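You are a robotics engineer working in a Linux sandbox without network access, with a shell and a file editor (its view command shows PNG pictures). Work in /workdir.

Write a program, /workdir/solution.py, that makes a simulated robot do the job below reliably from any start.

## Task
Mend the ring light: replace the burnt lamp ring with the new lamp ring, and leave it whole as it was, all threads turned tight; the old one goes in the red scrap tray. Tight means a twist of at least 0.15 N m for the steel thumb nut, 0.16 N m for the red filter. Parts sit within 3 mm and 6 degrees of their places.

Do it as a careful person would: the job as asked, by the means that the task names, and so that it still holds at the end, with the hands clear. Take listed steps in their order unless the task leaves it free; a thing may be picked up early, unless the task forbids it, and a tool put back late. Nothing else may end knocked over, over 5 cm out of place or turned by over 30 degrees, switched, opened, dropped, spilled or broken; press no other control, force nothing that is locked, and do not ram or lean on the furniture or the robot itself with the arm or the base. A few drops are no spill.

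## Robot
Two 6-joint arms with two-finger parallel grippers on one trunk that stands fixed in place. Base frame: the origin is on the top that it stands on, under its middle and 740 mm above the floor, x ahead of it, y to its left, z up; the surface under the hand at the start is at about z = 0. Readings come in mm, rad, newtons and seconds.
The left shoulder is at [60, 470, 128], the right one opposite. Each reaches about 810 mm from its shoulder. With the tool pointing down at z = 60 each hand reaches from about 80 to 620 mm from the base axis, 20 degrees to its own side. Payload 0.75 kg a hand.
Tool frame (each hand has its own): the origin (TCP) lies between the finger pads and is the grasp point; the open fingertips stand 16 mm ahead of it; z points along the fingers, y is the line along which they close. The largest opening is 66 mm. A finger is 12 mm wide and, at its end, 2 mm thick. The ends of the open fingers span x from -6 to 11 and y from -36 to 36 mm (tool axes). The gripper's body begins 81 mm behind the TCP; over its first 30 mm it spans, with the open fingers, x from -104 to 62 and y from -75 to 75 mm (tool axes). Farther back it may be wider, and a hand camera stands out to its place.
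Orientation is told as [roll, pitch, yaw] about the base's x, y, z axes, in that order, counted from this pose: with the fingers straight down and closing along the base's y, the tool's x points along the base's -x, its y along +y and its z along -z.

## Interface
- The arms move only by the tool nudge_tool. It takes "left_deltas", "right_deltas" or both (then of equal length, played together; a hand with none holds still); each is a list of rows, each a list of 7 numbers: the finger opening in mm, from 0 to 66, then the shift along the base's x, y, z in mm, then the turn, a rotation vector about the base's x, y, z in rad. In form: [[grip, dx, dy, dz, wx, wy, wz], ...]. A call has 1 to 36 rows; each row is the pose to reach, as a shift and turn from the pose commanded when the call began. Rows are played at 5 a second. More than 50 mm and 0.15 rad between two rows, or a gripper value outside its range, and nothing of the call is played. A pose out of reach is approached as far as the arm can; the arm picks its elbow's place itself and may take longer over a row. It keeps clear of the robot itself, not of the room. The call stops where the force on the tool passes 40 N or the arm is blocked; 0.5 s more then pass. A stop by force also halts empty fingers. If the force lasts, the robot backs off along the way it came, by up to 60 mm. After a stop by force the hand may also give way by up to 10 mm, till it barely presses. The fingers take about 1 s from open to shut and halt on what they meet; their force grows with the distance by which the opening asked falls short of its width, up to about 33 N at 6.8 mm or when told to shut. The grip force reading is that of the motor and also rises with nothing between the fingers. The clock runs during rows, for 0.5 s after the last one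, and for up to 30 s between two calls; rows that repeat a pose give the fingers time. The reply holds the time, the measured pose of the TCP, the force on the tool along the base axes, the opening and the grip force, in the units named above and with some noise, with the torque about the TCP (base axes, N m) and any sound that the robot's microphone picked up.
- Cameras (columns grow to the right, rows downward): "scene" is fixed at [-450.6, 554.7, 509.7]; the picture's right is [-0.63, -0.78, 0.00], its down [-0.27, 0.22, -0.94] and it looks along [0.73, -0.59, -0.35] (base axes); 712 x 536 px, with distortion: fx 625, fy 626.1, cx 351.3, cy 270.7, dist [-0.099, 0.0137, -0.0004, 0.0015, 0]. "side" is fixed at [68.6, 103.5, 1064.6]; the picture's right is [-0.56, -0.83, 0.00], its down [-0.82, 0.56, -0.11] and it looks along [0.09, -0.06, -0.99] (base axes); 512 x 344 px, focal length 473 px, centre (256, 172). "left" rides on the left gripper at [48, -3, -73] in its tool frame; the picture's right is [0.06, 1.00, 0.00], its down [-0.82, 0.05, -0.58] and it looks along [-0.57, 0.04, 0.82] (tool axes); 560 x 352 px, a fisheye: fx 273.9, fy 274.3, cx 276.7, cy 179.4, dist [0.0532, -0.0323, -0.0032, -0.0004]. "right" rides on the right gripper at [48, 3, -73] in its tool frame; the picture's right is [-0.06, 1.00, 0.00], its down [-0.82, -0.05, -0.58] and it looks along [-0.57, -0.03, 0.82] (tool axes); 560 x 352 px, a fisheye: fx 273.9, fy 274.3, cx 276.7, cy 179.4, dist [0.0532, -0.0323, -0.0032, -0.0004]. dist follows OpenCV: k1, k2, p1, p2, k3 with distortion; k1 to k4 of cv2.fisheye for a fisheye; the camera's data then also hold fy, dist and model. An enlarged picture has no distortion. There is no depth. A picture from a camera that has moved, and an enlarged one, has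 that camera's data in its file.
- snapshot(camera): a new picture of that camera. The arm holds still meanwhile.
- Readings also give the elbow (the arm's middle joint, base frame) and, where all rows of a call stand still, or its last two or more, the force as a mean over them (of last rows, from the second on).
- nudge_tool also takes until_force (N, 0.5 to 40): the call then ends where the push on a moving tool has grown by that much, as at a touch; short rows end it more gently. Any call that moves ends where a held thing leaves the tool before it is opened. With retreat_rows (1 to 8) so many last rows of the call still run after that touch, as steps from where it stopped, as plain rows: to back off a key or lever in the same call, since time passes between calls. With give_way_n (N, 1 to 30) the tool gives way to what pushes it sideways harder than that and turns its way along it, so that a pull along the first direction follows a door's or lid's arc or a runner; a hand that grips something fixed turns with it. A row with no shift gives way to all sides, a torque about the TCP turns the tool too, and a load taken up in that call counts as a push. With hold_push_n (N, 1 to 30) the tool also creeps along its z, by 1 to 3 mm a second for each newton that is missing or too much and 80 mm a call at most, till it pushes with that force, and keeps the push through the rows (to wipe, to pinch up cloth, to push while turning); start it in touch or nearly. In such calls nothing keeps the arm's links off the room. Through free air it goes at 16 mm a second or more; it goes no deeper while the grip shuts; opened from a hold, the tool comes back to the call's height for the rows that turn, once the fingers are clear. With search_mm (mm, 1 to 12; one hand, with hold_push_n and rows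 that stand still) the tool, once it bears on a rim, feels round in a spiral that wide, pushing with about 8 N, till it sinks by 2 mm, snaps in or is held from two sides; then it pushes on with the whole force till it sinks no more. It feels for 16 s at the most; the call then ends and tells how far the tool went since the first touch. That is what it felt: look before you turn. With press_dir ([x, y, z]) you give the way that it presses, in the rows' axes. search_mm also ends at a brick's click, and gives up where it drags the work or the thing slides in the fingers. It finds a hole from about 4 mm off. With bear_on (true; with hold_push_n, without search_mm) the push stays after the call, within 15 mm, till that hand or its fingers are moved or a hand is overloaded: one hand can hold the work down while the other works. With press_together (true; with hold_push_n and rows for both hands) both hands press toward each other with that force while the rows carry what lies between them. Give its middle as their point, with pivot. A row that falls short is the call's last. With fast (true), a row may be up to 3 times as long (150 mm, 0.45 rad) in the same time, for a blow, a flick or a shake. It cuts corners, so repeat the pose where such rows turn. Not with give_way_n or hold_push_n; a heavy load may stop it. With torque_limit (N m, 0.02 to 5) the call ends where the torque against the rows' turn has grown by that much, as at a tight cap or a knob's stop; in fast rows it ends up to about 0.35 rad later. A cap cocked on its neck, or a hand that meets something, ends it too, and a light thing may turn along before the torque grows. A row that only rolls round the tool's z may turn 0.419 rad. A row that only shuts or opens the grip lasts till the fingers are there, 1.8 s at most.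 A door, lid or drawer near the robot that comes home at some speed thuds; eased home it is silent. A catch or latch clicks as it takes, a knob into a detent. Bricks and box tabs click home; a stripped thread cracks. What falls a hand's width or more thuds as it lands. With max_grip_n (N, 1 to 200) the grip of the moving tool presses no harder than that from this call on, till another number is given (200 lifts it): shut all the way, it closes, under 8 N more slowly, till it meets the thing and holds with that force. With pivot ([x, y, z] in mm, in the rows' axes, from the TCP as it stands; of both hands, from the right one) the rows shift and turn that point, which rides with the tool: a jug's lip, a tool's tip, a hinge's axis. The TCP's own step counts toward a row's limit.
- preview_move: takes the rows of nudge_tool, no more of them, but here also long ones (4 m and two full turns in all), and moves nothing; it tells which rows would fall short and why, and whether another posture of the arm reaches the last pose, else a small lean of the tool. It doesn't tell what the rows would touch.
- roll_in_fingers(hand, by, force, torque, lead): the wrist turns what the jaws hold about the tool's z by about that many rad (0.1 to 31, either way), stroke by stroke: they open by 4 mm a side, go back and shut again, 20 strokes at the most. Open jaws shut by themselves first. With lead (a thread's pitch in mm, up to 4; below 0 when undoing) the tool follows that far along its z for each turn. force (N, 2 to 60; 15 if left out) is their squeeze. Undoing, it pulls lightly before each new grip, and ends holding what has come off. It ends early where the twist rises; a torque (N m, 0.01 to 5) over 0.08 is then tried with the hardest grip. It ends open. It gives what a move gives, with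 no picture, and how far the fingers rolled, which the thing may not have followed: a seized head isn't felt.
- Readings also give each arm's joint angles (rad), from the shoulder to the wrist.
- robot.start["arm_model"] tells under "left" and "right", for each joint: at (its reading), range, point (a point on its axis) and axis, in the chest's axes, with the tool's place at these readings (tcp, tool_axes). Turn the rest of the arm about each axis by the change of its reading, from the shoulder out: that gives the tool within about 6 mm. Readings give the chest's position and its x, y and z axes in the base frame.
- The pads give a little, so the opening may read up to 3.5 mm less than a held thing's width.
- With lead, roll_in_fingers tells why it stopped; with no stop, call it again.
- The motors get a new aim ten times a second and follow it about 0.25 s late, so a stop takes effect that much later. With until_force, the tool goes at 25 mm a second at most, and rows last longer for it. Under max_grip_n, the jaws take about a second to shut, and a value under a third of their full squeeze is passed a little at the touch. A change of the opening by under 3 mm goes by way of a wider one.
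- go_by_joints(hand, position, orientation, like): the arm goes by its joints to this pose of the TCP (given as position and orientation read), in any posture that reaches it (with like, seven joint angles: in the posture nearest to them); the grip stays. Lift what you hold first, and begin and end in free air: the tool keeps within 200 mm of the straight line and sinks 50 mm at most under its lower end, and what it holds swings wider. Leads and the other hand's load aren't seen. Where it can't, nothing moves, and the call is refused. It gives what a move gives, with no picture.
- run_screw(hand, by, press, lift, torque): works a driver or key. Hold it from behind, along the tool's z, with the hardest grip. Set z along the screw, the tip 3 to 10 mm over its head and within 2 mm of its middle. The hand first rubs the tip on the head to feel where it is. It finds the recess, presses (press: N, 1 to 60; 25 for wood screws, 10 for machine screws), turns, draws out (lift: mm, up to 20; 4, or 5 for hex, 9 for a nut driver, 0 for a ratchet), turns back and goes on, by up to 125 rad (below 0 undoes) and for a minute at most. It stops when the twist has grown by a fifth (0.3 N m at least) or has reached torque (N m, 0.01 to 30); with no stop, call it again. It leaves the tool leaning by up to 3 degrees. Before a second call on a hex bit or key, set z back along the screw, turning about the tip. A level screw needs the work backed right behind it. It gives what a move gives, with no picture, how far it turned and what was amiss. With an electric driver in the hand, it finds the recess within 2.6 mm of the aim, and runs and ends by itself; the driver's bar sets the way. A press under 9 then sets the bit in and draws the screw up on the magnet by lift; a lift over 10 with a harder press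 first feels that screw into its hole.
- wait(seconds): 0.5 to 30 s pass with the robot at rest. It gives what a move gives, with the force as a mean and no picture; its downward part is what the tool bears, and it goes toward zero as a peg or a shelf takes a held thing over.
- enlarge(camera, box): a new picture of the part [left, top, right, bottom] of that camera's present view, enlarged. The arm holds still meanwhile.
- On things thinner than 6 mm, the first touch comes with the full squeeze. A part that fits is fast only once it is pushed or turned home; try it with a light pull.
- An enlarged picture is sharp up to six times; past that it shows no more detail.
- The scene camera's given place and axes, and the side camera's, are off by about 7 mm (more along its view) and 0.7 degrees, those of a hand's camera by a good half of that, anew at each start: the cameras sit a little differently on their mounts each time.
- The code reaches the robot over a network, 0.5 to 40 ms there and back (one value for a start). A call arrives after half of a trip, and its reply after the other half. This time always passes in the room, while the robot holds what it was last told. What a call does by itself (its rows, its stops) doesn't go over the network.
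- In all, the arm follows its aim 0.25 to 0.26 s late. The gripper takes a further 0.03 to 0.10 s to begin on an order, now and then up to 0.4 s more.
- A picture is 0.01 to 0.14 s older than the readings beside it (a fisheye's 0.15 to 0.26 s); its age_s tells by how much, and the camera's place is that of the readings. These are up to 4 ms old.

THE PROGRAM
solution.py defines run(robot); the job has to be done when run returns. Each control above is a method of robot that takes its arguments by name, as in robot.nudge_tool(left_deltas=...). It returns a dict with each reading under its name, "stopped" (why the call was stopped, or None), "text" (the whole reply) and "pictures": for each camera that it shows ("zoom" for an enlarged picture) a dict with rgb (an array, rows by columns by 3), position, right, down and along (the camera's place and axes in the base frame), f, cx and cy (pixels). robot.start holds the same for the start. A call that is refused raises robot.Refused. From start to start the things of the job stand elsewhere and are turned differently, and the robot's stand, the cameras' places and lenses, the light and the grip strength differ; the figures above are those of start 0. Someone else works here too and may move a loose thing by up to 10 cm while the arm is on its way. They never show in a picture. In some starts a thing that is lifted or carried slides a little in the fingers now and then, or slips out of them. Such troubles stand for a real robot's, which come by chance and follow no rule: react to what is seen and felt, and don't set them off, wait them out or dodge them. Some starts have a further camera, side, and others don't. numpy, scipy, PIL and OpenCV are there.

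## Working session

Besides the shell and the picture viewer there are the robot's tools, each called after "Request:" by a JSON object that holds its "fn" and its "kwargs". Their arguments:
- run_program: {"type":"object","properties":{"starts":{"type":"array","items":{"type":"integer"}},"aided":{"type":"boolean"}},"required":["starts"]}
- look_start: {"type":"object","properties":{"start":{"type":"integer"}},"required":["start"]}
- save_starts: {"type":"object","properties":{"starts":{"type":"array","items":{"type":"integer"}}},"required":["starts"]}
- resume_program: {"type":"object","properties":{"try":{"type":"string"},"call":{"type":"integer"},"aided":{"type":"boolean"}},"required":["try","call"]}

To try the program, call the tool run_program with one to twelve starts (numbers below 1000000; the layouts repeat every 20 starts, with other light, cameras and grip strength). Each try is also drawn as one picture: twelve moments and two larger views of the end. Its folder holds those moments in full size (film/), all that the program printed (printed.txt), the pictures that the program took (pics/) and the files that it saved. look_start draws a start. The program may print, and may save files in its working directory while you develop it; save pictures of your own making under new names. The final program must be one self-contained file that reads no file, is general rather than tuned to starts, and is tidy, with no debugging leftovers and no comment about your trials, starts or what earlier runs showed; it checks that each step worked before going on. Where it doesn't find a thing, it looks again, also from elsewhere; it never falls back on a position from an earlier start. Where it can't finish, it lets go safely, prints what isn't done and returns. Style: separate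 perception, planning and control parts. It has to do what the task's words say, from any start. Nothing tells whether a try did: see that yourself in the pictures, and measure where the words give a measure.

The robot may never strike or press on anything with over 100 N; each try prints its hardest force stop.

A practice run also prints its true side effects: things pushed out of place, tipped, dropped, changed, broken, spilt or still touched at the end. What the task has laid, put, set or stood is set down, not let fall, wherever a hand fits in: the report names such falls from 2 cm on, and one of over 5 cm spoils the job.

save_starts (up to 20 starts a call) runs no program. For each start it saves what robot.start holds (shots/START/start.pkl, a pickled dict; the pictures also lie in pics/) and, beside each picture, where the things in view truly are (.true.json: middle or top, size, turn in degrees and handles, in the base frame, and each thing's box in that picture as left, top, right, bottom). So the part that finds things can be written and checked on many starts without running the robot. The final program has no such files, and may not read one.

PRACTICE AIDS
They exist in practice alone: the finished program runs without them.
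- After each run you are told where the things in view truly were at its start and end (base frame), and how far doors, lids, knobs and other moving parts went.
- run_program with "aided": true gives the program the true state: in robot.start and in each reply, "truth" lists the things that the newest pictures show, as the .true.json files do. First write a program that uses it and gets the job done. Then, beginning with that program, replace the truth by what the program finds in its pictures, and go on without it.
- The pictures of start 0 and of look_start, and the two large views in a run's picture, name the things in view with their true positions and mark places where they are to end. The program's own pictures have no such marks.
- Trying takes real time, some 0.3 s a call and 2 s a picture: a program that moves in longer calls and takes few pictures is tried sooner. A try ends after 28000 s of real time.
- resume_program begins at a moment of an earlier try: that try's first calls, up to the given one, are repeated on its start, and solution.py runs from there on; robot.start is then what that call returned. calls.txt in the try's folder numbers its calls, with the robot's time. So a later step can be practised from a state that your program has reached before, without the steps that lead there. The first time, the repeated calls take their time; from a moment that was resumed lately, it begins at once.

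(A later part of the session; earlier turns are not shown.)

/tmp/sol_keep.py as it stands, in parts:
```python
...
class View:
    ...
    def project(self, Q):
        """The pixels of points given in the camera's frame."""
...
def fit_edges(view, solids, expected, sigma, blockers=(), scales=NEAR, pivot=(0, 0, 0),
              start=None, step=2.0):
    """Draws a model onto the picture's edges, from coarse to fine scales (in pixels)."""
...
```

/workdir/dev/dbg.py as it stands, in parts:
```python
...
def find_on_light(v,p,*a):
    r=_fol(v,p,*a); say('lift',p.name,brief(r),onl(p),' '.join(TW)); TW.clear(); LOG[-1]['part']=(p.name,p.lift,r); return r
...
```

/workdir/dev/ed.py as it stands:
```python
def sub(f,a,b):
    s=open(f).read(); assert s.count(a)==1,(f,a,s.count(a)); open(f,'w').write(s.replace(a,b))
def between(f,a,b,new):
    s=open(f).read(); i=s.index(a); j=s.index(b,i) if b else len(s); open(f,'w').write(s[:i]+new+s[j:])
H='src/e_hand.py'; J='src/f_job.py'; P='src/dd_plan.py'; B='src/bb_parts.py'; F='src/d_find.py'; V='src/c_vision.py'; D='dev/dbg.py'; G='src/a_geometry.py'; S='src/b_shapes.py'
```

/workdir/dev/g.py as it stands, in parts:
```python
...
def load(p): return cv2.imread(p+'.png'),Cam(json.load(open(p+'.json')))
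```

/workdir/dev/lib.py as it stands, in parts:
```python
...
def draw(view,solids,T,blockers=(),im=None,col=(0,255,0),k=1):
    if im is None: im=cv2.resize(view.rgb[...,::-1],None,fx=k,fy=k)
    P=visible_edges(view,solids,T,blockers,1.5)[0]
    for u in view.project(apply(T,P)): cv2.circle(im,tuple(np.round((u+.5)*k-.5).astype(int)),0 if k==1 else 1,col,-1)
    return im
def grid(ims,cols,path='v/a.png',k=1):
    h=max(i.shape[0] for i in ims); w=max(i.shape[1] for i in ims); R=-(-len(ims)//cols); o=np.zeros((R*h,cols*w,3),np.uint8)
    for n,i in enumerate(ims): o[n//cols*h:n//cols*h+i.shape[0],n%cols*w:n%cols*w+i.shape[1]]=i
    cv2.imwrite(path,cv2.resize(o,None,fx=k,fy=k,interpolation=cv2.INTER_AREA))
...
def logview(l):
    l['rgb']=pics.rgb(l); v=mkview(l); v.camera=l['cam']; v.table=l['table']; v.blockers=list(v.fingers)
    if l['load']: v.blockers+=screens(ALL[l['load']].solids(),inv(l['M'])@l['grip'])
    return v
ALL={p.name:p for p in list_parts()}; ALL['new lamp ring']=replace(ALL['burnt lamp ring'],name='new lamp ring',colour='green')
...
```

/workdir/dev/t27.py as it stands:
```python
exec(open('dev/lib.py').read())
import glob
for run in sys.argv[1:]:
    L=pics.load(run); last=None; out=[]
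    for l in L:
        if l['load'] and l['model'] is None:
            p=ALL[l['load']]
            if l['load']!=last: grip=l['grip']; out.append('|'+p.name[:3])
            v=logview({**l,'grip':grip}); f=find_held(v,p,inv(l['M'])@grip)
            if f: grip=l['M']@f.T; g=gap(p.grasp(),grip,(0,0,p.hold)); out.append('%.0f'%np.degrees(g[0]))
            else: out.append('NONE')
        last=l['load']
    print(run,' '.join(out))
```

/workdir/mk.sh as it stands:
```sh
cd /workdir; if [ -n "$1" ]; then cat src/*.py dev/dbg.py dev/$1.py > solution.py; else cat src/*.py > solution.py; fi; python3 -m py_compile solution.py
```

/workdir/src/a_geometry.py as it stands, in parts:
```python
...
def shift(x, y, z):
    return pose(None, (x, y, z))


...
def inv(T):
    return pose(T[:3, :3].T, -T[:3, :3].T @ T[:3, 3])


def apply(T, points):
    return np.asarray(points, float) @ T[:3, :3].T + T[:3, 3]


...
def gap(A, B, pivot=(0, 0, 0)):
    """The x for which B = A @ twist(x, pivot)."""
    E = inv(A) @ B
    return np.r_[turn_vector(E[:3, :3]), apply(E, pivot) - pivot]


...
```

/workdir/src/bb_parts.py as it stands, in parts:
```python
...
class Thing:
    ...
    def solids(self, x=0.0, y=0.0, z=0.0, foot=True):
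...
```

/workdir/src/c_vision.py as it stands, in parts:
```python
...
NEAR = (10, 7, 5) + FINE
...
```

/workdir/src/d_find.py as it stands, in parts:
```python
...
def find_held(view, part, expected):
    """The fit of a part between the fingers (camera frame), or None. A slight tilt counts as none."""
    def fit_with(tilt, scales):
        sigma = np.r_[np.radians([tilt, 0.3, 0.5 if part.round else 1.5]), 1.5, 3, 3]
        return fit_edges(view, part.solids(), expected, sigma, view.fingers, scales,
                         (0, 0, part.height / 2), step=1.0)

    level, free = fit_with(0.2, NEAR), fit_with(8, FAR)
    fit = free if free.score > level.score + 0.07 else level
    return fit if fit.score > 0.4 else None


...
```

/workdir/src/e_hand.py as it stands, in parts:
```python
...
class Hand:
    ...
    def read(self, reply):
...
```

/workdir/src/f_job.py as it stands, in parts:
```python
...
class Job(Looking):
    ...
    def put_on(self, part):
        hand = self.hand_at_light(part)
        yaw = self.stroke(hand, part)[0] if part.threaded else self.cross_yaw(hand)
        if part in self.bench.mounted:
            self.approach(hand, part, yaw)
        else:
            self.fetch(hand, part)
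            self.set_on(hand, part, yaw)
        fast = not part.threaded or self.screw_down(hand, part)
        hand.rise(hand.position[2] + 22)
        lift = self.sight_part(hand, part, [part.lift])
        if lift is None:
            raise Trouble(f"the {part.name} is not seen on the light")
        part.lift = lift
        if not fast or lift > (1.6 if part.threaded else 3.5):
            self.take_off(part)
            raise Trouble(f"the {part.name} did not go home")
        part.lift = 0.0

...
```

```bash
cd /workdir; python3 - <<'E'
exec(open('dev/ed.py').read())
sub(F,"free.score > level.score + 0.07","free.score > level.score + 0.03")
E
python3 dev/t27.py 022_start50; python3 dev/t20.py 022_start55 022_start56 022_start62 022_start68 022_start70; sh mk.sh full
```

```text
022_start50 |red 0 0 |rig -0 -0 |lef 0 |lam 0 1 |pol -0 -0 |dif 2 2 |ref 0 2 |bur 1 1 |new -0 -0 -0 -0 |ref 1 1 1 1 |dif 2 2 2 2 |pol -0 -0 0 0 |lam 0 0 0 0 |lef -23 -23 |lef -0 0 0 -18
('burnt lamp ring', True) 10 score [0.59 0.62 0.67 0.73] col [0.27 0.28 0.29 0.32] lift [-0.03  1.74]
('diffuser ring', False) 10 score [0.64 0.68 0.73 0.78] col [0.   0.   0.   0.01] lift [-9.95 -8.26]
('diffuser ring', True) 16 score [0.48 0.58 0.66 0.81] col [0.   0.01 0.41 0.71] lift [-8.67  1.41]
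('lamp clamp', False) 10 score [0.15 0.16 0.21 0.28] col [0.22 0.23 0.26 0.46] lift [-9.82 13.67]
('lamp clamp', True) 15 score [0.8  0.83 0.89 0.91] col [1. 1. 1. 1.] lift [0.   0.19]
('new lamp ring', True) 5 score [0.69 0.69 0.7  0.75] col [0.36 0.36 0.38 0.52] lift [0. 0.]
('polariser ring', False) 10 score [0.19 0.35 0.61 0.8 ] col [0. 0. 0. 0.] lift [-9.12 -8.39]
('polariser ring', True) 15 score [0.74 0.75 0.79 0.83] col [0.52 0.56 0.68 0.83] lift [0.   0.97]
('red filter', False) 10 score [0.01 0.01 0.01 0.28] col [0.   0.   0.   0.09] lift [-0.17 12.46]
('red filter', True) 45 score [0.68 0.72 0.77 0.91] col [0.79 0.96 1.   1.  ] lift [-0.58  1.09]
('reflector ring', False) 10 score [0.13 0.15 0.22 0.51] col [0. 0. 0. 0.] lift [-12.32  41.38]
('reflector ring', True) 16 score [0.44 0.58 0.73 0.87] col [0.   0.32 0.44 0.63] lift [-0.13  1.56]
('thumb nut', False) 20 score [0.   0.   0.07 0.25] col [0.   0.   0.49 1.  ] lift [-5.4  11.64]
('thumb nut', True) 33 score [0.61 0.63 0.67 0.71] col [1. 1. 1. 1.] lift [0.   2.54]
```

```bash
cd /workdir; cat > dev/t31.py <<'E'
exec(open('/workdir/dev/lib.py').read())
from collections import defaultdict
R=defaultdict(list)
for run in sys.argv[1:]:
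  for l in pics.load(run):
    if 'part' not in l or 'T' not in l: continue
    v=logview(l); part=ALL[l['part'][0]]; M=[ALL[n] for n in l['mounted'] if n!=part.name]
    r=find_on_light(v,part,l['T'],M,[l['part'][1]])
    R[part.name].append('%s'%('-' if r is None else '%.1f'%r))
for k in R: print(k,' '.join(R[k]))
E
python3 dev/t31.py $(cd runs; ls -d 02[12]_*)
```

```text
new lamp ring 0.5 0.8 0.3 0.2 0.2 0.6 0.5 0.2 0.1 0.6 0.7 0.6 0.7 0.2 0.6
reflector ring 0.0 0.3 - 0.1 0.1 0.1 0.9 0.0 1.1 0.2 0.4 0.5 0.0 0.0 - 0.4 0.0 0.8
diffuser ring 0.9 1.0 0.8 0.9 0.8 1.0 0.7 0.5 1.1 1.0 0.7 0.8 - 1.0 0.4 0.5
polariser ring 0.4 0.4 0.1 0.2 0.3 0.1 0.4 0.1 0.4 0.2 0.2 0.2 0.3 0.3 0.4
lamp clamp - 0.1 0.0 0.1 0.0 0.0 0.1 0.1 0.1 0.1 0.0 0.1 0.1 0.1 0.1 0.1
left thumb nut 3.9 1.3 1.6 1.4 - 1.3 1.2 1.1 0.8 1.6 1.5 - - 1.4 1.1 1.3 2.5 0.8 1.3
right thumb nut 0.8 1.5 2.2 1.0 1.5 1.3 1.9 2.1 1.7 1.9 1.6 1.8 1.2 0.7
red filter 0.4 0.5 0.3 0.7 0.0 0.0 0.2 2.3 0.3 0.3 0.3 0.7 0.3 0.2
```

```bash
cd /workdir; cat > dev/t32.py <<'E'
exec(open('/workdir/dev/lib.py').read())
ims=[]
for run in sys.argv[1:]:
  for l in pics.load(run):
    if 'part' not in l or 'T' not in l or 'nut' not in l['part'][0]: continue
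    v=logview(l); part=ALL[l['part'][0]]; M=[ALL[n] for n in l['mounted'] if n!=part.name]
    seat=l['T']@shift(*part.seat)
    f=fit_edges(v,part.solids(foot=False),seat,np.r_[0.008,0.008,0.004,3,3,3],v.blockers,NEAR[2:],(0,0,part.height),step=1.0)
    g=gap(seat,f.T,(0,0,part.height)); e=inv(seat)[:3,3]
    print(run,part.name,'%.2f'%f.score,g[3:],'eye',e)
    im=draw(v,part.solids(foot=False),seat,v.blockers,k=3); u=(v.project(apply(seat,[[0,0,10]]))[0]*3).astype(int)
    ims.append(im[max(0,u[1]-170):u[1]+170,max(0,u[0]-170):u[0]+170])
grid(ims[:8],4)
E
python3 dev/t32.py 022_start55 022_start56 022_start62 022_start68 022_start70
```

```text
022_start55 left thumb nut 0.70 [-0.45 -0.08  1.54] eye [-24.77 -30.28 112.59]
022_start55 right thumb nut 0.64 [0.13 0.41 2.  ] eye [ 37.61   4.16 110.8 ]
022_start56 left thumb nut 0.66 [-0.73 -0.45  1.71] eye [-18.64 -39.69 117.79]
022_start56 right thumb nut 0.64 [-0.03  0.08  1.61] eye [ 38.07  -1.71 107.63]
022_start62 left thumb nut 0.65 [-0.63  0.28  1.41] eye [-24.89 -34.25 121.89]
022_start62 right thumb nut 0.61 [0.12 0.48 1.92] eye [ 43.89   0.15 116.24]
022_start68 left thumb nut 0.71 [-0.4  -0.31  2.29] eye [ -2.89  43.02 118.37]
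022_start68 left thumb nut 0.66 [-0.48 -0.71  1.59] eye [-16.17 -36.96 124.14]
022_start68 right thumb nut 0.63 [ 0.15 -0.39  1.41] eye [ 39.91 -12.69 109.85]
022_start70 left thumb nut 0.70 [-0.87 -0.81  2.19] eye [-24.96 -38.46 120.54]
022_start70 right thumb nut 0.66 [-0.72 -0.46  1.31] eye [-32.93 -35.59 116.58]
```

View /workdir/v/a.png

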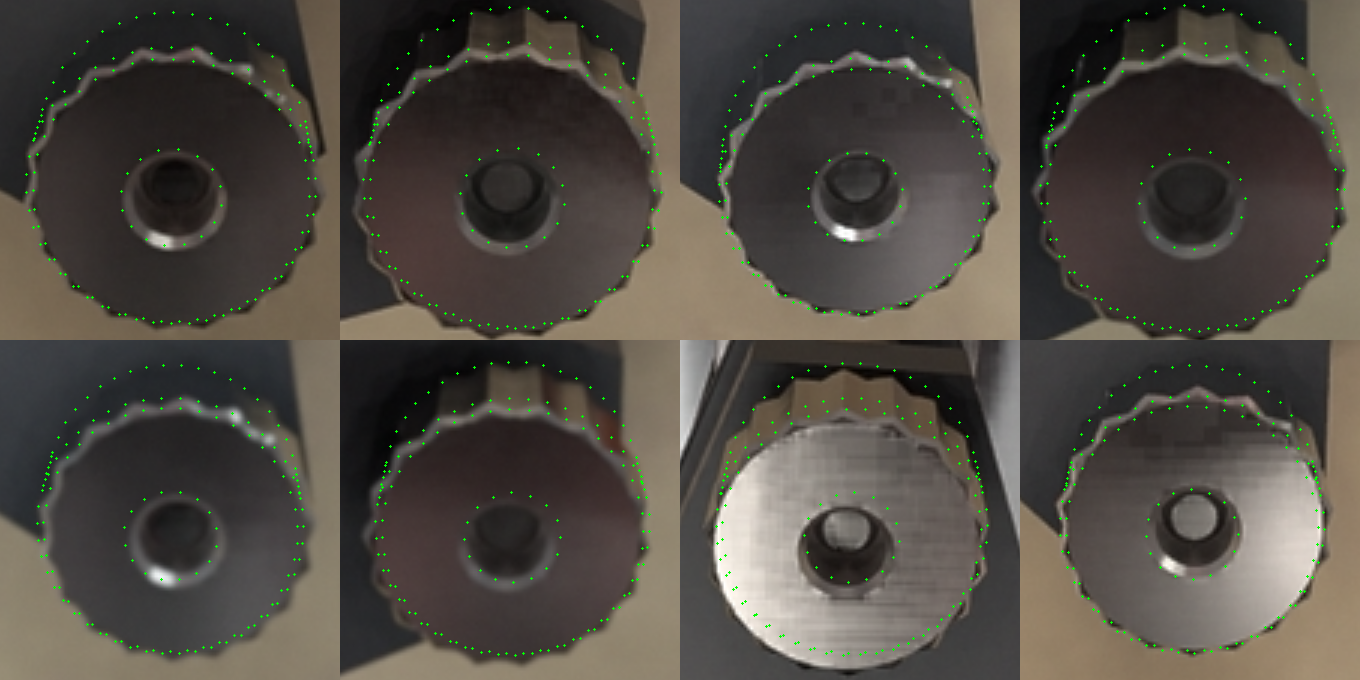

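```bash
cd /workdir; python3 - <<'E'
exec(open('dev/ed.py').read())
sub(J,"lift > (1.6 if part.threaded else 3.5)","lift > (1 + part.thread / 3 if part.threaded else 3.5)")
E
sh mk.sh full
```

```text
(no output)
```

Request:
{"fn": "run_program", "kwargs": {"starts": [50,62,71,72,73,74,75,77,78,79], "aided": true}}

```text
start 50: the program ran to its end; ended at 1392 s after 848 calls; force stops 0; side effects: none; picture: runs/023_start50/film.png
truly, at the start (base frame, mm): lamp ring middle [81.0, -75.0, 7.0], turned -164.0 degrees; reflector ring middle [210.0, 80.0, 82.0], turned -90.0 degrees; diffuser ring middle [210.0, 80.0, 93.0], turned -90.0 degrees; polariser ring middle [210.0, 80.0, 103.0], turned -90.0 degrees; lamp clamp middle [210.0, 80.0, 113.0], turned -90.0 degrees; steel thumb nut middle [210.0, 123.0, 125.0], turned -90.0 degrees; steel thumb nut middle [210.0, 37.0, 125.0], turned -90.0 degrees; red filter middle [210.0, 80.0, 124.0], turned -90.0 degrees; burnt lamp ring middle [210.0, 80.0, 69.0], turned -90.0 degrees; red scrap tray top [246.0, -56.0, 4.0], turned -66.0 degrees; ring light leaflet middle [483.0, 190.0, 133.0], turned -84.0 degrees; scrap tray middle [246.0, -56.0, 14.0], turned -66.0 degrees
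truly, at the end (base frame, mm): lamp ring middle [211.0, 80.0, 69.0], turned 146.0 degrees; reflector ring middle [210.0, 79.0, 82.0], turned -83.0 degrees; diffuser ring middle [211.0, 80.0, 93.0], turned -69.0 degrees; polariser ring middle [211.0, 80.0, 103.0], turned -85.0 degrees; lamp clamp middle [211.0, 80.0, 113.0], turned -90.0 degrees; steel thumb nut middle [210.0, 123.0, 125.0], turned 167.0 degrees; steel thumb nut middle [210.0, 37.0, 125.0], turned 163.0 degrees; red filter middle [210.0, 80.0, 124.0], turned -50.0 degrees; burnt lamp ring middle [246.0, -55.0, 11.0], turned -119.0 degrees; red scrap tray top [246.0, -56.0, 4.0], turned -66.0 degrees; pen pot middle [550.0, -420.0, 49.0], turned -90.0 degrees; notebook middle [500.0, 540.0, 7.0], turned -82.0 degrees; ring light leaflet middle [483.0, 190.0, 133.0], turned -84.0 degrees; steel parts dish middle [520.0, -690.0, 21.0], turned -90.0 degrees; scrap tray middle [246.0, -56.0, 14.0], turned -66.0 degrees
Amiss: stopped in row 9 (left hand): the held thing left the tool; the commanded pose is now the measured one.
The ring light is mended.

start 62: the program ran to its end; ended at 1504 s after 871 calls; force stops 0; side effects: none; picture: runs/023_start62/film.png
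truly, at the start (base frame, mm): lamp ring middle [162.0, 93.0, 7.0], turned 175.0 degrees; reflector ring middle [310.0, 30.0, 82.0], turned -90.0 degrees; diffuser ring middle [310.0, 30.0, 93.0], turned -90.0 degrees; polariser ring middle [310.0, 30.0, 103.0], turned -90.0 degrees; lamp clamp middle [310.0, 30.0, 113.0], turned -90.0 degrees; steel thumb nut middle [310.0, 73.0, 125.0], turned -90.0 degrees; steel thumb nut middle [310.0, -13.0, 125.0], turned -90.0 degrees; red filter middle [310.0, 30.0, 124.0], turned -90.0 degrees; burnt lamp ring middle [310.0, 30.0, 69.0], turned -90.0 degrees; red scrap tray top [339.0, -130.0, 4.0], turned 67.0 degrees; scrap tray middle [339.0, -130.0, 14.0], turned 67.0 degrees; ring light leaflet middle [601.0, 69.0, 133.0], turned -95.0 degrees
truly, at the end (base frame, mm): lamp ring middle [310.0, 29.0, 69.0], turned 174.0 degrees; reflector ring middle [310.0, 30.0, 82.0], turned 101.0 degrees; diffuser ring middle [310.0, 30.0, 93.0], turned -98.0 degrees; polariser ring middle [310.0, 29.0, 103.0], turned -90.0 degrees; lamp clamp middle [310.0, 29.0, 113.0], turned -90.0 degrees; steel thumb nut middle [310.0, 73.0, 125.0], turned -178.0 degrees; steel thumb nut middle [310.0, -13.0, 125.0], turned 179.0 degrees; red filter middle [310.0, 30.0, 124.0], turned -83.0 degrees; burnt lamp ring middle [340.0, -134.0, 11.0], turned -29.0 degrees; red scrap tray top [336.0, -135.0, 4.0], turned 67.0 degrees; notebook middle [600.0, 490.0, 7.0], turned -82.0 degrees; scrap tray middle [336.0, -135.0, 14.0], turned 67.0 degrees
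Amiss: stopped in row 10 (left hand): the held thing left the tool; the commanded pose is now the measured one.
Amiss: stopped in row 8 (left hand): the held thing left the tool; the commanded pose is now the measured one.
Amiss: stopped in row 5 (left hand): the held thing left the tool; the commanded pose is now the measured one.
The ring light is mended.

start 71: the program ran to its end; ended at 1383 s after 852 calls; force stops 0; side effects: none; picture: runs/023_start71/film.png
truly, at the start (base frame, mm): lamp ring middle [200.0, -213.0, 7.0], turned -46.0 degrees; reflector ring middle [360.0, 80.0, 82.0], turned -90.0 degrees; diffuser ring middle [360.0, 80.0, 93.0], turned -90.0 degrees; polariser ring middle [360.0, 80.0, 103.0], turned -90.0 degrees; lamp clamp middle [360.0, 80.0, 113.0], turned -90.0 degrees; steel thumb nut middle [360.0, 123.0, 125.0], turned -90.0 degrees; steel thumb nut middle [360.0, 37.0, 125.0], turned -90.0 degrees; red filter middle [360.0, 80.0, 124.0], turned -90.0 degrees; burnt lamp ring middle [360.0, 80.0, 69.0], turned -90.0 degrees; red scrap tray top [247.0, 74.0, 4.0], turned 7.0 degrees; scrap tray middle [247.0, 74.0, 14.0], turned 7.0 degrees; ring light leaflet middle [607.0, 148.0, 133.0], turned -89.0 degrees
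truly, at the end (base frame, mm): lamp ring middle [360.0, 80.0, 69.0], turned -45.0 degrees; reflector ring middle [360.0, 80.0, 82.0], turned -101.0 degrees; diffuser ring middle [360.0, 80.0, 93.0], turned -90.0 degrees; polariser ring middle [360.0, 80.0, 103.0], turned -90.0 degrees; lamp clamp middle [359.0, 81.0, 113.0], turned -90.0 degrees; steel thumb nut middle [360.0, 123.0, 125.0], turned -174.0 degrees; steel thumb nut middle [360.0, 37.0, 125.0], turned 160.0 degrees; red filter middle [360.0, 80.0, 124.0], turned -52.0 degrees; burnt lamp ring middle [250.0, 78.0, 11.0], turned -90.0 degrees; red scrap tray top [247.0, 74.0, 4.0], turned 7.0 degrees; scrap tray middle [247.0, 74.0, 14.0], turned 7.0 degrees
The ring light is mended.

start 72: the program ran to its end; ended at 1396 s after 827 calls; force stops 0; side effects: none; picture: runs/023_start72/film.png
truly, at the start (base frame, mm): lamp ring middle [297.0, -68.0, 7.0], turned 87.0 degrees; reflector ring middle [260.0, 80.0, 82.0], turned -90.0 degrees; diffuser ring middle [260.0, 80.0, 93.0], turned -90.0 degrees; polariser ring middle [260.0, 80.0, 103.0], turned -90.0 degrees; lamp clamp middle [260.0, 80.0, 113.0], turned -90.0 degrees; steel thumb nut middle [260.0, 123.0, 125.0], turned -90.0 degrees; steel thumb nut middle [260.0, 37.0, 125.0], turned -90.0 degrees; red filter middle [260.0, 80.0, 124.0], turned -90.0 degrees; burnt lamp ring middle [260.0, 80.0, 69.0], turned -90.0 degrees; red scrap tray top [230.0, -220.0, 4.0], turned -90.0 degrees; scrap tray middle [230.0, -220.0, 14.0], turned -90.0 degrees; ring light leaflet middle [529.0, 113.0, 133.0], turned -87.0 degrees
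truly, at the end (base frame, mm): lamp ring middle [261.0, 80.0, 69.0], turned -62.0 degrees; reflector ring middle [261.0, 80.0, 82.0], turned -95.0 degrees; diffuser ring middle [261.0, 80.0, 93.0], turned -60.0 degrees; polariser ring middle [260.0, 79.0, 103.0], turned -99.0 degrees; lamp clamp middle [261.0, 80.0, 113.0], turned -90.0 degrees; steel thumb nut middle [260.0, 123.0, 125.0], turned 176.0 degrees; steel thumb nut middle [260.0, 37.0, 125.0], turned 148.0 degrees; red filter middle [260.0, 80.0, 124.0], turned -78.0 degrees; burnt lamp ring middle [233.0, -221.0, 11.0], turned 37.0 degrees; red scrap tray top [230.0, -220.0, 4.0], turned -90.0 degrees; scrap tray middle [230.0, -220.0, 14.0], turned -90.0 degrees; pen pot middle [600.0, -420.0, 49.0], turned -90.0 degrees; notebook middle [550.0, 540.0, 7.0], turned -82.0 degrees
The ring light is mended.

start 73: the program ran to its end; ended at 1262 s after 731 calls; force stops 0; side effects: none; picture: runs/023_start73/film.png
truly, at the start (base frame, mm): lamp ring middle [360.0, -178.0, 7.0], turned -91.0 degrees; reflector ring middle [260.0, -20.0, 82.0], turned -90.0 degrees; diffuser ring middle [260.0, -20.0, 93.0], turned -90.0 degrees; polariser ring middle [260.0, -20.0, 103.0], turned -90.0 degrees; lamp clamp middle [260.0, -20.0, 113.0], turned -90.0 degrees; steel thumb nut middle [260.0, 23.0, 125.0], turned -90.0 degrees; steel thumb nut middle [260.0, -63.0, 125.0], turned -90.0 degrees; red filter middle [260.0, -20.0, 124.0], turned -90.0 degrees; burnt lamp ring middle [260.0, -20.0, 69.0], turned -90.0 degrees; red scrap tray top [216.0, -227.0, 4.0], turned -99.0 degrees; scrap tray middle [216.0, -227.0, 14.0], turned -99.0 degrees; notebook middle [550.0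, 440.0, 7.0], turned -82.0 degrees; ring light leaflet middle [533.0, -23.0, 133.0], turned -96.0 degrees
truly, at the end (base frame, mm): lamp ring middle [260.0, -19.0, 69.0], turned -91.0 degrees; reflector ring middle [260.0, -19.0, 82.0], turned -92.0 degrees; diffuser ring middle [260.0, -19.0, 93.0], turned -70.0 degrees; polariser ring middle [260.0, -19.0, 103.0], turned -90.0 degrees; lamp clamp middle [261.0, -20.0, 113.0], turned -90.0 degrees; steel thumb nut middle [260.0, 23.0, 125.0], turned 147.0 degrees; steel thumb nut middle [260.0, -63.0, 125.0], turned 175.0 degrees; red filter middle [260.0, -20.0, 124.0], turned -44.0 degrees; burnt lamp ring middle [218.0, -226.0, 11.0], turned -40.0 degrees; red scrap tray top [216.0, -227.0, 4.0], turned -99.0 degrees; scrap tray middle [216.0, -227.0, 14.0], turned -99.0 degrees; notebook middle [550.0, 440.0, 7.0], turned -82.0 degrees; pen pot middle [600.0, -520.0, 49.0], turned -90.0 degrees
The ring light is mended.

start 74: the program ran to its end; ended at 1318 s after 799 calls; force stops 0; side effects: none; picture: runs/023_start74/film.png
truly, at the start (base frame, mm): lamp ring middle [89.0, -94.0, 7.0], turned 161.0 degrees; reflector ring middle [310.0, 80.0, 82.0], turned -90.0 degrees; diffuser ring middle [310.0, 80.0, 93.0], turned -90.0 degrees; polariser ring middle [310.0, 80.0, 103.0], turned -90.0 degrees; lamp clamp middle [310.0, 80.0, 113.0], turned -90.0 degrees; steel thumb nut middle [310.0, 123.0, 125.0], turned -90.0 degrees; steel thumb nut middle [310.0, 37.0, 125.0], turned -90.0 degrees; red filter middle [310.0, 80.0, 124.0], turned -90.0 degrees; burnt lamp ring middle [310.0, 80.0, 69.0], turned -90.0 degrees; red scrap tray top [362.0, -64.0, 4.0], turned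 21.0 degrees; scrap tray middle [362.0, -64.0, 14.0], turned 21.0 degrees; ring light leaflet middle [583.0, -12.0, 133.0], turned -85.0 degrees
truly, at the end (base frame, mm): lamp ring middle [310.0, 80.0, 69.0], turned 132.0 degrees; reflector ring middle [310.0, 80.0, 82.0], turned -101.0 degrees; diffuser ring middle [310.0, 79.0, 93.0], turned -89.0 degrees; polariser ring middle [310.0, 80.0, 103.0], turned -90.0 degrees; lamp clamp middle [311.0, 80.0, 113.0], turned -90.0 degrees; steel thumb nut middle [310.0, 123.0, 125.0], turned 177.0 degrees; steel thumb nut middle [310.0, 37.0, 125.0], turned 164.0 degrees; red filter middle [310.0, 80.0, 124.0], turned -63.0 degrees; burnt lamp ring middle [360.0, -62.0, 11.0], turned -100.0 degrees; red scrap tray top [362.0, -64.0, 4.0], turned 21.0 degrees; pen pot middle [650.0, -420.0, 49.0], turned -90.0 degrees; notebook middle [600.0, 540.0, 7.0], turned -82.0 degrees
The ring light is mended.

start 75: the program ran to its end; ended at 1372 s after 765 calls; force stops 0; side effects: none; picture: runs/023_start75/film.png
truly, at the start (base frame, mm): lamp ring middle [74.0, 140.0, 7.0], turned -66.0 degrees; reflector ring middle [210.0, 30.0, 82.0], turned -90.0 degrees; diffuser ring middle [210.0, 30.0, 93.0], turned -90.0 degrees; polariser ring middle [210.0, 30.0, 103.0], turned -90.0 degrees; lamp clamp middle [210.0, 30.0, 113.0], turned -90.0 degrees; steel thumb nut middle [210.0, 73.0, 125.0], turned -90.0 degrees; steel thumb nut middle [210.0, -13.0, 125.0], turned -90.0 degrees; red filter middle [210.0, 30.0, 124.0], turned -90.0 degrees; burnt lamp ring middle [210.0, 30.0, 69.0], turned -90.0 degrees; red scrap tray top [180.0, -270.0, 4.0], turned -90.0 degrees; ring light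 leaflet middle [400.0, -35.0, 133.0], turned -87.0 degrees; scrap tray middle [180.0, -270.0, 14.0], turned -90.0 degrees
truly, at the end (base frame, mm): lamp ring middle [211.0, 30.0, 69.0], turned -96.0 degrees; reflector ring middle [210.0, 30.0, 82.0], turned -90.0 degrees; diffuser ring middle [211.0, 30.0, 93.0], turned -89.0 degrees; polariser ring middle [210.0, 29.0, 103.0], turned -90.0 degrees; lamp clamp middle [210.0, 29.0, 113.0], turned -90.0 degrees; steel thumb nut middle [210.0, 73.0, 125.0], turned -167.0 degrees; steel thumb nut middle [210.0, -13.0, 125.0], turned -176.0 degrees; red filter middle [210.0, 30.0, 124.0], turned -27.0 degrees; burnt lamp ring middle [179.0, -271.0, 11.0], turned 30.0 degrees; red scrap tray top [180.0, -270.0, 4.0], turned -90.0 degrees; scrap tray middle [180.0, -270.0, 14.0], turned -90.0 degrees; pen pot middle [550.0, -470.0, 49.0], turned -90.0 degrees; notebook middle [500.0, 490.0, 7.0], turned -82.0 degrees
Amiss: the burnt lamp ring could not be set into the tray.
The ring light is mended.

start 77: the program ran to its end; ended at 1141 s after 604 calls; force stops 0; side effects: none; picture: runs/023_start77/film.png
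truly, at the start (base frame, mm): lamp ring middle [142.0, -128.0, 7.0], turned -123.0 degrees; reflector ring middle [260.0, 80.0, 82.0], turned -90.0 degrees; diffuser ring middle [260.0, 80.0, 93.0], turned -90.0 degrees; polariser ring middle [260.0, 80.0, 103.0], turned -90.0 degrees; lamp clamp middle [260.0, 80.0, 113.0], turned -90.0 degrees; steel thumb nut middle [260.0, 123.0, 125.0], turned -90.0 degrees; steel thumb nut middle [260.0, 37.0, 125.0], turned -90.0 degrees; red filter middle [260.0, 80.0, 124.0], turned -90.0 degrees; burnt lamp ring middle [260.0, 80.0, 69.0], turned -90.0 degrees; red scrap tray top [275.0, -80.0, 4.0], turned -85.0 degrees; scrap tray middle [275.0, -80.0, 14.0], turned -85.0 degrees; ring light leaflet middle [525.0, 3.0, 133.0], turned -89.0 degrees
truly, at the end (base frame, mm): lamp ring middle [260.0, 79.0, 69.0], turned 56.0 degrees; reflector ring middle [260.0, 80.0, 82.0], turned -84.0 degrees; diffuser ring middle [259.0, 80.0, 93.0], turned -101.0 degrees; polariser ring middle [260.0, 80.0, 103.0], turned -82.0 degrees; lamp clamp middle [181.0, 223.0, 4.0], turned -90.0 degrees; steel thumb nut middle [351.0, 207.0, 8.0], turned 27.0 degrees; steel thumb nut middle [120.0, 153.0, 8.0], turned 17.0 degrees; red filter middle [282.0, 234.0, 7.0], turned -8.0 degrees; burnt lamp ring middle [278.0, -76.0, 11.0], turned 19.0 degrees; red scrap tray top [275.0, -80.0, 4.0], turned -85.0 degrees; pen pot middle [600.0, -420.0, 49.0], turned -90.0 degrees; notebook middle [550.0, 540.0, 7.0], turned -82.0 degrees; scrap tray middle [275.0, -80.0, 14.0], turned -85.0 degrees
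Amiss: the diffuser ring does not go on.
Amiss: stopped in row 5 (left hand): the held thing left the tool; the commanded pose is now the measured one.
Amiss: no hand can get at the lamp clamp.
Amiss: no hand can get at the lamp clamp.
Amiss: no hand can get at the lamp clamp.
Amiss: no hand can get at the lamp clamp.
Amiss: no hand can get at the lamp clamp.
Not done: put on the lamp clamp; put on the left thumb nut; put on the right thumb nut; put on the red filter.

start 78: the program ran to its end; ended at 1235 s after 723 calls; force stops 0; side effects: none; picture: runs/023_start78/film.png
truly, at the start (base frame, mm): lamp ring middle [107.0, 174.0, 7.0], turned 108.0 degrees; reflector ring middle [210.0, 80.0, 82.0], turned -90.0 degrees; diffuser ring middle [210.0, 80.0, 93.0], turned -90.0 degrees; polariser ring middle [210.0, 80.0, 103.0], turned -90.0 degrees; lamp clamp middle [210.0, 80.0, 113.0], turned -90.0 degrees; steel thumb nut middle [210.0, 123.0, 125.0], turned -90.0 degrees; steel thumb nut middle [210.0, 37.0, 125.0], turned -90.0 degrees; red filter middle [210.0, 80.0, 124.0], turned -90.0 degrees; burnt lamp ring middle [210.0, 80.0, 69.0], turned -90.0 degrees; red scrap tray top [225.0, -35.0, 4.0], turned 7.0 degrees; ring light leaflet middle [442.0, 107.0, 133.0], turned -92.0 degrees; notebook middle [500.0, 540.0, 7.0], turned -82.0 degrees; pen pot middle [550.0, -420.0, 49.0], turned -90.0 degrees; steel parts dish middle [520.0, -690.0, 21.0], turned -90.0 degrees
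truly, at the end (base frame, mm): lamp ring middle [210.0, 79.0, 69.0], turned 118.0 degrees; reflector ring middle [210.0, 79.0, 82.0], turned -99.0 degrees; diffuser ring middle [210.0, 79.0, 93.0], turned -90.0 degrees; polariser ring middle [210.0, 79.0, 103.0], turned -90.0 degrees; lamp clamp middle [210.0, 79.0, 113.0], turned -90.0 degrees; steel thumb nut middle [210.0, 123.0, 125.0], turned 169.0 degrees; steel thumb nut middle [210.0, 37.0, 125.0], turned 2.0 degrees; red filter middle [210.0, 80.0, 124.0], turned -67.0 degrees; burnt lamp ring middle [227.0, -37.0, 11.0], turned -120.0 degrees; red scrap tray top [225.0, -35.0, 4.0], turned 8.0 degrees; pen pot middle [550.0, -420.0, 49.0], turned -90.0 degrees; notebook middle [500.0, 540.0, 7.0], turned -82.0 degrees; ring light leaflet middle [442.0, 107.0, 133.0], turned -92.0 degrees; steel parts dish middle [520.0, -690.0, 21.0], turned -90.0 degrees
The ring light is mended.

start 79: the program ran to its end; ended at 1323 s after 759 calls; force stops 0; side effects: none; picture: runs/023_start79/film.png
truly, at the start (base frame, mm): lamp ring middle [160.0, 207.0, 7.0], turned 43.0 degrees; reflector ring middle [210.0, 80.0, 82.0], turned -90.0 degrees; diffuser ring middle [210.0, 80.0, 93.0], turned -90.0 degrees; polariser ring middle [210.0, 80.0, 103.0], turned -90.0 degrees; lamp clamp middle [210.0, 80.0, 113.0], turned -90.0 degrees; steel thumb nut middle [210.0, 123.0, 125.0], turned -90.0 degrees; steel thumb nut middle [210.0, 37.0, 125.0], turned -90.0 degrees; red filter middle [210.0, 80.0, 124.0], turned -90.0 degrees; burnt lamp ring middle [210.0, 80.0, 69.0], turned -90.0 degrees; red scrap tray top [180.0, -220.0, 4.0], turned -90.0 degrees; ring light leaflet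 middle [422.0, 65.0, 133.0], turned -92.0 degrees; scrap tray middle [180.0, -220.0, 14.0], turned -90.0 degrees; notebook middle [500.0, 540.0, 7.0], turned -82.0 degrees
truly, at the end (base frame, mm): lamp ring middle [210.0, 79.0, 69.0], turned 152.0 degrees; reflector ring middle [210.0, 79.0, 82.0], turned -90.0 degrees; diffuser ring middle [210.0, 79.0, 93.0], turned -78.0 degrees; polariser ring middle [210.0, 79.0, 103.0], turned -90.0 degrees; lamp clamp middle [210.0, 79.0, 113.0], turned -90.0 degrees; steel thumb nut middle [210.0, 123.0, 125.0], turned 132.0 degrees; steel thumb nut middle [210.0, 37.0, 125.0], turned 160.0 degrees; red filter middle [210.0, 80.0, 124.0], turned -69.0 degrees; burnt lamp ring middle [179.0, -220.0, 11.0], turned 31.0 degrees; red scrap tray top [180.0, -220.0, 4.0], turned -90.0 degrees; notebook middle [500.0, 540.0, 7.0], turned -82.0 degrees; scrap tray middle [180.0, -220.0, 14.0], turned -90.0 degrees; pen pot middle [550.0, -420.0, 49.0], turned -90.0 degrees; steel parts dish middle [520.0, -690.0, 21.0], turned -90.0 degrees; ring light leaflet middle [429.0, 64.0, 133.0], turned -94.0 degrees
The ring light is mended.
```

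```bash
cd /workdir; r=runs/023_start77; n=$(grep -n "put_on diffuser" $r/log.txt | head -1 | cut -d: -f1); tail -n +$n $r/log.txt | cut -c1-200 | head -150
```

```text
 466  811  > put_on diffuser ring
 466  811   > fetch left diffuser ring
 466  811    > pick_up left diffuser ring
 467  819     travel left [133.3   6.6  62. ]/9 [ 1.5 -2.   1.2] 
 469  820     find diffuser ring [132.7   4.2   0. ]/0 [([124.0, -10.0, 5.0], 1.0, 0)]
 471  823     travel left [135.4   4.6  35. ]/9 [ 0.  -0.3 -0.5] 
 472  823     find diffuser ring [132.9   2.9   0. ]/-0 [([124.0, -10.0, 5.0], 1.0, 0)]
 473  824     settle 1.2 True [0.2 0.3 0.7]
 475  827     push [ 0.3 -0.1 -0.2] [134.9   3.2  52.9] yaw 9 w 50.1 F [-0.5  1.8 -2.2] tw 0.02
 476  827     grip [-0.2  0.   0.  -0.2  0.1  0.1] w 50.1 at [132.1   2.6  34.1] [([124.0, -12.0, 41.0], 0.0, 0)]
 476  827   > set_on left diffuser ring -1.59
 477  834    travel left [268.1  88.2 155.9]/-91 [ 0.7 -0.2 -1.2] 
 478  834    grip [ 1.4  0.1 -0.  -0.2  0.   0.9] w 50.1 at [267.7  91.  139.2] [([260.0, 81.0, 144.0], -99.0, 1)]
 478  834    sight 0.75 [-0.4  0.  -0.  -0.1 -2.8 -1.1]
 480  836    settle 0.7 True [-0.5  0.2  0.4]
 481  836    grip [ 1.4  0.1 -0.  -0.2  0.1  0.9] w 50.1 at [268.6  91.  129.6] [([261.0, 77.0, 133.0], -99.0, 2)]
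 481  836    sight 0.69 [ 0.4 -0.2  0.   0.3  1.8 -0.1]
 483  839    settle 0.6 True [-0.4  0.  -1. ]
 484  841    push [-1.2  2.9 -6.6] [269.2  86.  142.7] yaw -91 w 50.1 F [0.6 0.6 7.3] tw -0.04
 485  841    grip [ 9.6  0.2 -0.  -0.1  0.5  1.4] w 50.1 at [269.6  88.3 124.9] [([260.0, 75.0, 129.0], -100.0, 6)]
 485  841    sight 0.65 [ 0.  -0.   0.1  1.1  0.1  0. ]
 486  843    push [-0.5  1.6 -0.9] [268.9  83.7 159.5] yaw -91 w 50.1 F [ 0.8 -2.3  0.1] tw -0.01
 486  843   ! set_on the diffuser ring does not go on
 486  843  > clear_hands
 486  843  > put_on diffuser ring
 486  843   > fetch left diffuser ring
 486  843    > park left [left]
 487  847     travel left [359.4 251.9 170. ]/-91 [-0.3  1.1  2.4] lean 0.17
 489  851     travel left [360.1 299.2  62. ]/-91 [-2.1 -0.2 -2.5] lean 0.17
 490  851     grip [ 9.6  0.  -0.  -0.2  1.5 -3. ] w 50.1 at [362.  300.5  41.4] [([352.0, 289.0, 45.0], -101.0, 1)]
 492  854     push [ 0.3 -0.5  0.6] [360.  299.4  26.9] yaw -91 w 50.1 F [-1.2  0.4 -1.4] tw -0.03
 493  855     push [ 0.2  0.6 -0.1] [360.  298.4  25.6] yaw -91 w 50.1 F [-3.2  1.4 -1.4] tw -0.02
 494  856     push [-1.1  1.1 -1.3] [361.2 297.8  24.8] yaw -91 w 50.1 F [-0.8  0.1  1.2] tw -0.02
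 495  857     push [-1.9  1.9 -3. ] [362.  297.2  24.4] yaw -91 w 50.1 F [-2.2  1.2  7.4] tw 0.04
 495  857     touch True 2.0 [-2.2  1.2  7.4]
 497  860     push [-1.   0.8 -0.3] [363.5 296.3  62.3] yaw -90 w 62.0 F [ 1.7 -0.1  0.2] tw 0.03
 498  860     find diffuser ring [362.4 297.4   0. ]/-0 [([352.0, 287.0, 5.0], -101.0, 0)]
 498  860     lower_to [360. 300.   0.]/-1 True
 498  860    > pick_up left diffuser ring
 499  863     travel left [362.3 294.7  62. ]/-91 [-0.   1.5  0.4] 
 501  864     find diffuser ring [362.  297.4   0. ]/-0 [([352.0, 287.0, 5.0], -101.0, 0)]
 502  866     travel left [361.9 294.6  35. ]/-91 [ 1.3  0.7 -0.7] 
 503  866     find diffuser ring [361.3 297.2   0. ]/-0 [([352.0, 287.0, 5.0], -101.0, 0)]
 505  869     settle 1.2 True [-0.5 -1.   0.5]
 507  872     push [0.1 1.4 0.9] [361.5 293.6  52.6] yaw -91 w 49.4 F [ 3.8 -3.8 -0.4] tw -0.02
 508  872     grip [ 0.1 -0.3  0.  -0.2  0.8  2. ] w 49.4 at [361.5 296.7  35.9] [([351.0, 285.0, 40.0], -101.0, 0)]
 508  872   > set_on left diffuser ring -1.59
 510  877    travel left [268.3  87.5 154. ]/-91 [ 0.1 -0.4  0.3] 
 511  877    grip [ 0.2 -0.5  0.  -0.2  0.9  2.1] w 49.4 at [268.2  91.1 136.9] [([261.0, 79.0, 141.0], -101.0, 1)]
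 511  877    sight 0.74 [-0.4  0.2  0.1 -1.   0.5  0. ]
 514  881    settle 0.7 True [-0.2 -0.  -0.4]
 515  881    grip [ 0.4 -0.6  0.  -0.2  0.9  2.2] w 49.4 at [268.3  90.9 130.9] [([260.0, 80.0, 135.0], -101.0, 1)]
 515  881    sight 0.74 [-0.1 -0.   0.   0.4 -1.4 -0.3]
 517  884    settle 0.6 True [-0.2 -0.   0.3]
 518  886    push [ 0.5 -1.4 -0.7] [267.9  88.8 135.5] yaw -91 w 49.4 F [3.2 0.  1.3] tw -0.03
 519  886    grip [ 0.5 -0.8  0.  -0.2  1.   2.2] w 49.4 at [267.6  92.5 118.2] [([260.0, 79.0, 122.0], -101.0, 1)]
 519  886    sight 0.72 [ 0.1  0.2  0.  -0.5  1.6  0.3]
 520  889    push [ 0.3 -0.3  0.4] [268.1  87.8 109.3] yaw -91 w 49.4 F [-1.7  2.3 -2.2] tw 0.03
 521  890    push [ 0.2 -0.2 -0.9] [268.2  87.6 108.6] yaw -91 w 49.4 F [ 0.7  0.2 -1.2] tw 0.03
 522  891    push [-0.1 -0.5 -0.9] [268.5  87.9 106.7] yaw -91 w 49.4 F [-0.1  0.7  1.8] tw 0.01
 523  892    push [-0.2 -0.3 -2.4] [268.5  87.7 106.2] yaw -91 w 49.4 F [-1.6  3.4  3.4] tw -0.02
 524  893    push [-0.2 -0.2 -4.1] [268.5  87.7 105.9] yaw -91 w 49.4 F [-3.6  6.2  6.2] tw 0.01
 524  893    touch True 1.1 [-3.6  6.2  6.2]
 526  896   push [-0.2  0.7  1. ] [268.9  86.5 128.6] yaw -91 w 65.1 F [ 0.4  0.7 -0.9] tw -0.03
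 527  896   sight 0.64 [-0.1 -0.4 -0.1  1.   0.1 -0.1]
 527  896   lift diffuser ring 1.20 [(93.0, -101.0, 0)] 
 527  896  > put_on polariser ring
 527  896   > fetch left polariser ring
 527  896    > pick_up left polariser ring
 528  903     travel left [383.1 121.   62. ]/59 [0.3 1.8 0. ] 
 530  904     find polariser ring [380.6 116.9   0. ]/0 [([374.0, 107.0, 5.0], 67.0, 0)]
 532  908     travel left [382.  119.3  35. ]/59 [ 1.3  0.6 -1. ] 
 533  908     find polariser ring [380.4 117.    0. ]/0 [([374.0, 107.0, 5.0], 67.0, 0)]
 534  909     settle 1.2 True [ 0.7 -0.7 -0.2]
 536  912     push [-0.5  0.5  2. ] [381.6 119.6  52. ] yaw 59 w 50.3 F [ 4.7 -5.2 -0.6] tw -0.03
 537  912     grip [-0.1  0.1  0.   0.   0.4  1.6] w 50.3 at [380.1 116.9  34.9] [([374.0, 107.0, 39.0], 67.0, 0)]
 537  912   > set_on left polariser ring -1.59
 538  919    travel left [267.9  87.9 154.4]/-91 [-0.8 -0.2  2.4] 
 539  919    grip [-0.2  0.1  0.  -0.1  0.4  1.9] w 50.3 at [269.4  90.6 135.4] [([262.0, 80.0, 140.0], -83.0, 1)]
 539  919    sight 0.73 [-0.1  0.1  0.3 -0.3 -0.7 -0.3]
 541  922    settle 0.7 True [-0.4 -0.5 -1.1]
 542  922    grip [-0.3  0.1  0.  -0.1  0.4  1.8] w 50.3 at [268.6  91.2 131. ] [([261.0, 80.0, 135.0], -82.0, 1)]
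 542  922    sight 0.70 [ 0.1 -0.1 -0.2 -0.3 -0.  -0.4]
 544  925    settle 0.6 True [0.5 0.2 0.8]
 545  927    push [ 0.1 -0.8 -0.1] [267.9  88.6 135.3] yaw -91 w 50.3 F [-1.8  3.6 -1.4] tw 0.01
 546  927    grip [-0.2  0.1  0.  -0.1  0.4  2. ] w 50.3 at [268.1  91.7 118.2] [([261.0, 80.0, 122.0], -83.0, 0)]
 546  927    sight 0.71 [ 0.1  0.1  0.  -0.4  0.9  0.6]
 547  929    push [0.1 0.4 1.8] [268.   87.5 118.2] yaw -91 w 50.3 F [ 0.2 -2.5 -1.2] tw 0.01
 548  930    push [ 0.1 -0.2  1. ] [267.9  88.1 117. ] yaw -91 w 50.3 F [-0.1 -1.  -2.1] tw -0.01
 549  931    push [-0.1  0.2 -1.5] [268.2  87.7 117.5] yaw -91 w 50.3 F [-2.6  4.9 -0.3] tw 0.00
 550  932    push [-0.2  0.4 -2.6] [268.2  87.5 116.6] yaw -91 w 50.3 F [-3.1  5.   0.7] tw 0.00
 551  934    push [-0.2  0.4 -3.8] [268.2  87.5 115.8] yaw -91 w 50.2 F [ 0.3 -1.   4.3] tw 0.02
 552  935    push [-0.2  0.4 -5.7] [268.2  87.6 115.6] yaw -91 w 50.2 F [ 0.5 -0.5 10.4] tw -0.01
 552  935    touch True 0.7 [ 0.5 -0.5 10.4]
 554  937   push [-1.3  1.6  0.1] [270.1  86.1 137.5] yaw -91 w 65.2 F [ 1.9 -2.7  0.1] tw -0.01
 555  937   sight 0.67 [-0.3 -0.4  0.  -0.5 -0.7  0.4]
 555  937   lift polariser ring 0.30 [(103.0, -82.0, 0)] 
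 555  937  > put_on lamp clamp
 555  937   > fetch left lamp clamp
 555  937    > pick_up left lamp clamp
 556  942     travel left [191.1 236.3  62. ]/-91 [ 1.5  0.9 -0.1] 
 558  943     find lamp clamp [192.9 239.3   0. ]/-1 [([182.0, 224.0, 4.0], -90.0, 0)]
 559  948     travel left [192.9 236.5  33. ]/-91 [-0.4 -0.3  1.5] 
 560  948     find lamp clamp [192.1 239.4   0. ]/-1 [([182.0, 224.0, 4.0], -90.0, 0)]
 562  954     settle 1.2 True [-1.  -0.5 -1.5]
 564  957     STOPPED stopped in row 5 (left hand): the held thing left the tool; the commanded pose is now the  [-1.1, -0.1, 0.4] [-0.4, 0.6, -0.1] [185.5, 227.0, 50.8] [268.2, -445.7, 259.2]
 564  957     ! move stopped in row 5 (left hand): the held thing left the tool; the commanded pose is now the measured one
 564  957  > clear_hands
 566  961   push [-0.6  2.8 -4.3] [193.3 234.6 174.3] yaw -92 w 13.9 F [-0.5 -0.1 -0.2] tw -0.00
 566  961  > locate lamp clamp
 567  964   travel left [268.   91.1 170. ]/-91 [ 0.   2.4 -1.2] 
 569  964   sight 0.71 [ 0.2 -0.1 -0.1  0.2 -0.1  0.1]
 569  964   lift lamp clamp None  
 569  964   > search lamp clamp
 570  969    travel left [200. 110. 290.]/-35 [ 1.3  2.5 -4.6] 
 571  969    find lamp clamp [ 532.6 -218.3    0. ]/37 [([181.0, 223.0, 4.0], -90.0, 0)]
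 571  969  > put_on lamp clamp
 571  969   > fetch left lamp clamp
 573  984    travel right [ 492.4 -238.5  200. ]/27 [-0.8  0.1 -4.1] 
 574  984    find lamp clamp [ 656.5 -516.     0. ]/58 [([181.0, 223.0, 4.0], -90.0, 0)]
 575  993    travel right [ 490.  -203.6  200. ]/-19 [-1.7  0.7  0.3] 
 576  993    find lamp clamp None [([181.0, 223.0, 4.0], -90.0, 0)]
 577 1004    travel right [ 519.1 -261.2  200. ]/73 [-1.2  0.9  1. ] 
 578 1004    find lamp clamp None [([181.0, 223.0, 4.0], -90.0, 0)]
 578 1004   ! fetch no hand can get at the lamp clamp
 578 1004  > clear_hands
 578 1004  > put_on lamp clamp
 578 1004   > fetch left lamp clamp
 579 1015    travel right [ 573.5 -507.5  200. ]/-6 [ 1.9 -7.4 -2.7] 
 580 1015    find lamp clamp [ 628.1 -349.3    0. ]/115 [([181.0, 223.0, 4.0], -90.0, 0)]
 581 1024    travel right [ 575.7 -478.3  200. ]/-52 [-0.8  2.6 -1.6] 
 582 1024    find lamp clamp None [([181.0, 223.0, 4.0], -90.0, 0)]
 583 1035    travel right [ 569.7 -536.6  200. ]/40 [-0.6  1.8  0.7] 
 584 1035    find lamp clamp [ 657.8 -361.7    0. ]/161 [([181.0, 223.0, 4.0], -90.0, 0)]
 584 1035   ! fetch no hand can get at the lamp clamp
 584 1035  > clear_hands
 584 1035  > put_on lamp clamp
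 584 1035   > fetch left lamp clamp
 585 1045    travel right [ 569.9 -375.6  200. ]/9 [-0.7 -1.1 -1.4] 
 586 1045    find lamp clamp [ 666.8 -425.2    0. ]/24 [([181.0, 223.0, 4.0], -90.0, 0)]
 587 1054    travel right [ 564.6 -347.   200. ]/-37 [1.6 1.8 1.7] 
 588 1054    find lamp clamp [ 647.9 -493.8    0. ]/125 [([181.0, 223.0, 4.0], -90.0, 0)]
 589 1066    travel right [ 573.6 -404.3  200. ]/55 [-0.8  1.2  0.1] 
 590 1066    find lamp clamp None [([181.0, 223.0, 4.0], -90.0, 0)]
 590 1066   ! fetch no hand can get at the lamp clamp
 590 1066  > clear_hands
 590 1066  > put_on lamp clamp
 590 1066   > fetch left lamp clamp
 592 1077    travel right [ 575.1 -489.   200. ]/-4 [ 1.9 10.8 -2.4] 
 593 1077    find lamp clamp [ 669.4 -440.7    0. ]/156 [([181.0, 223.0, 4.0], -90.0, 0)]
```

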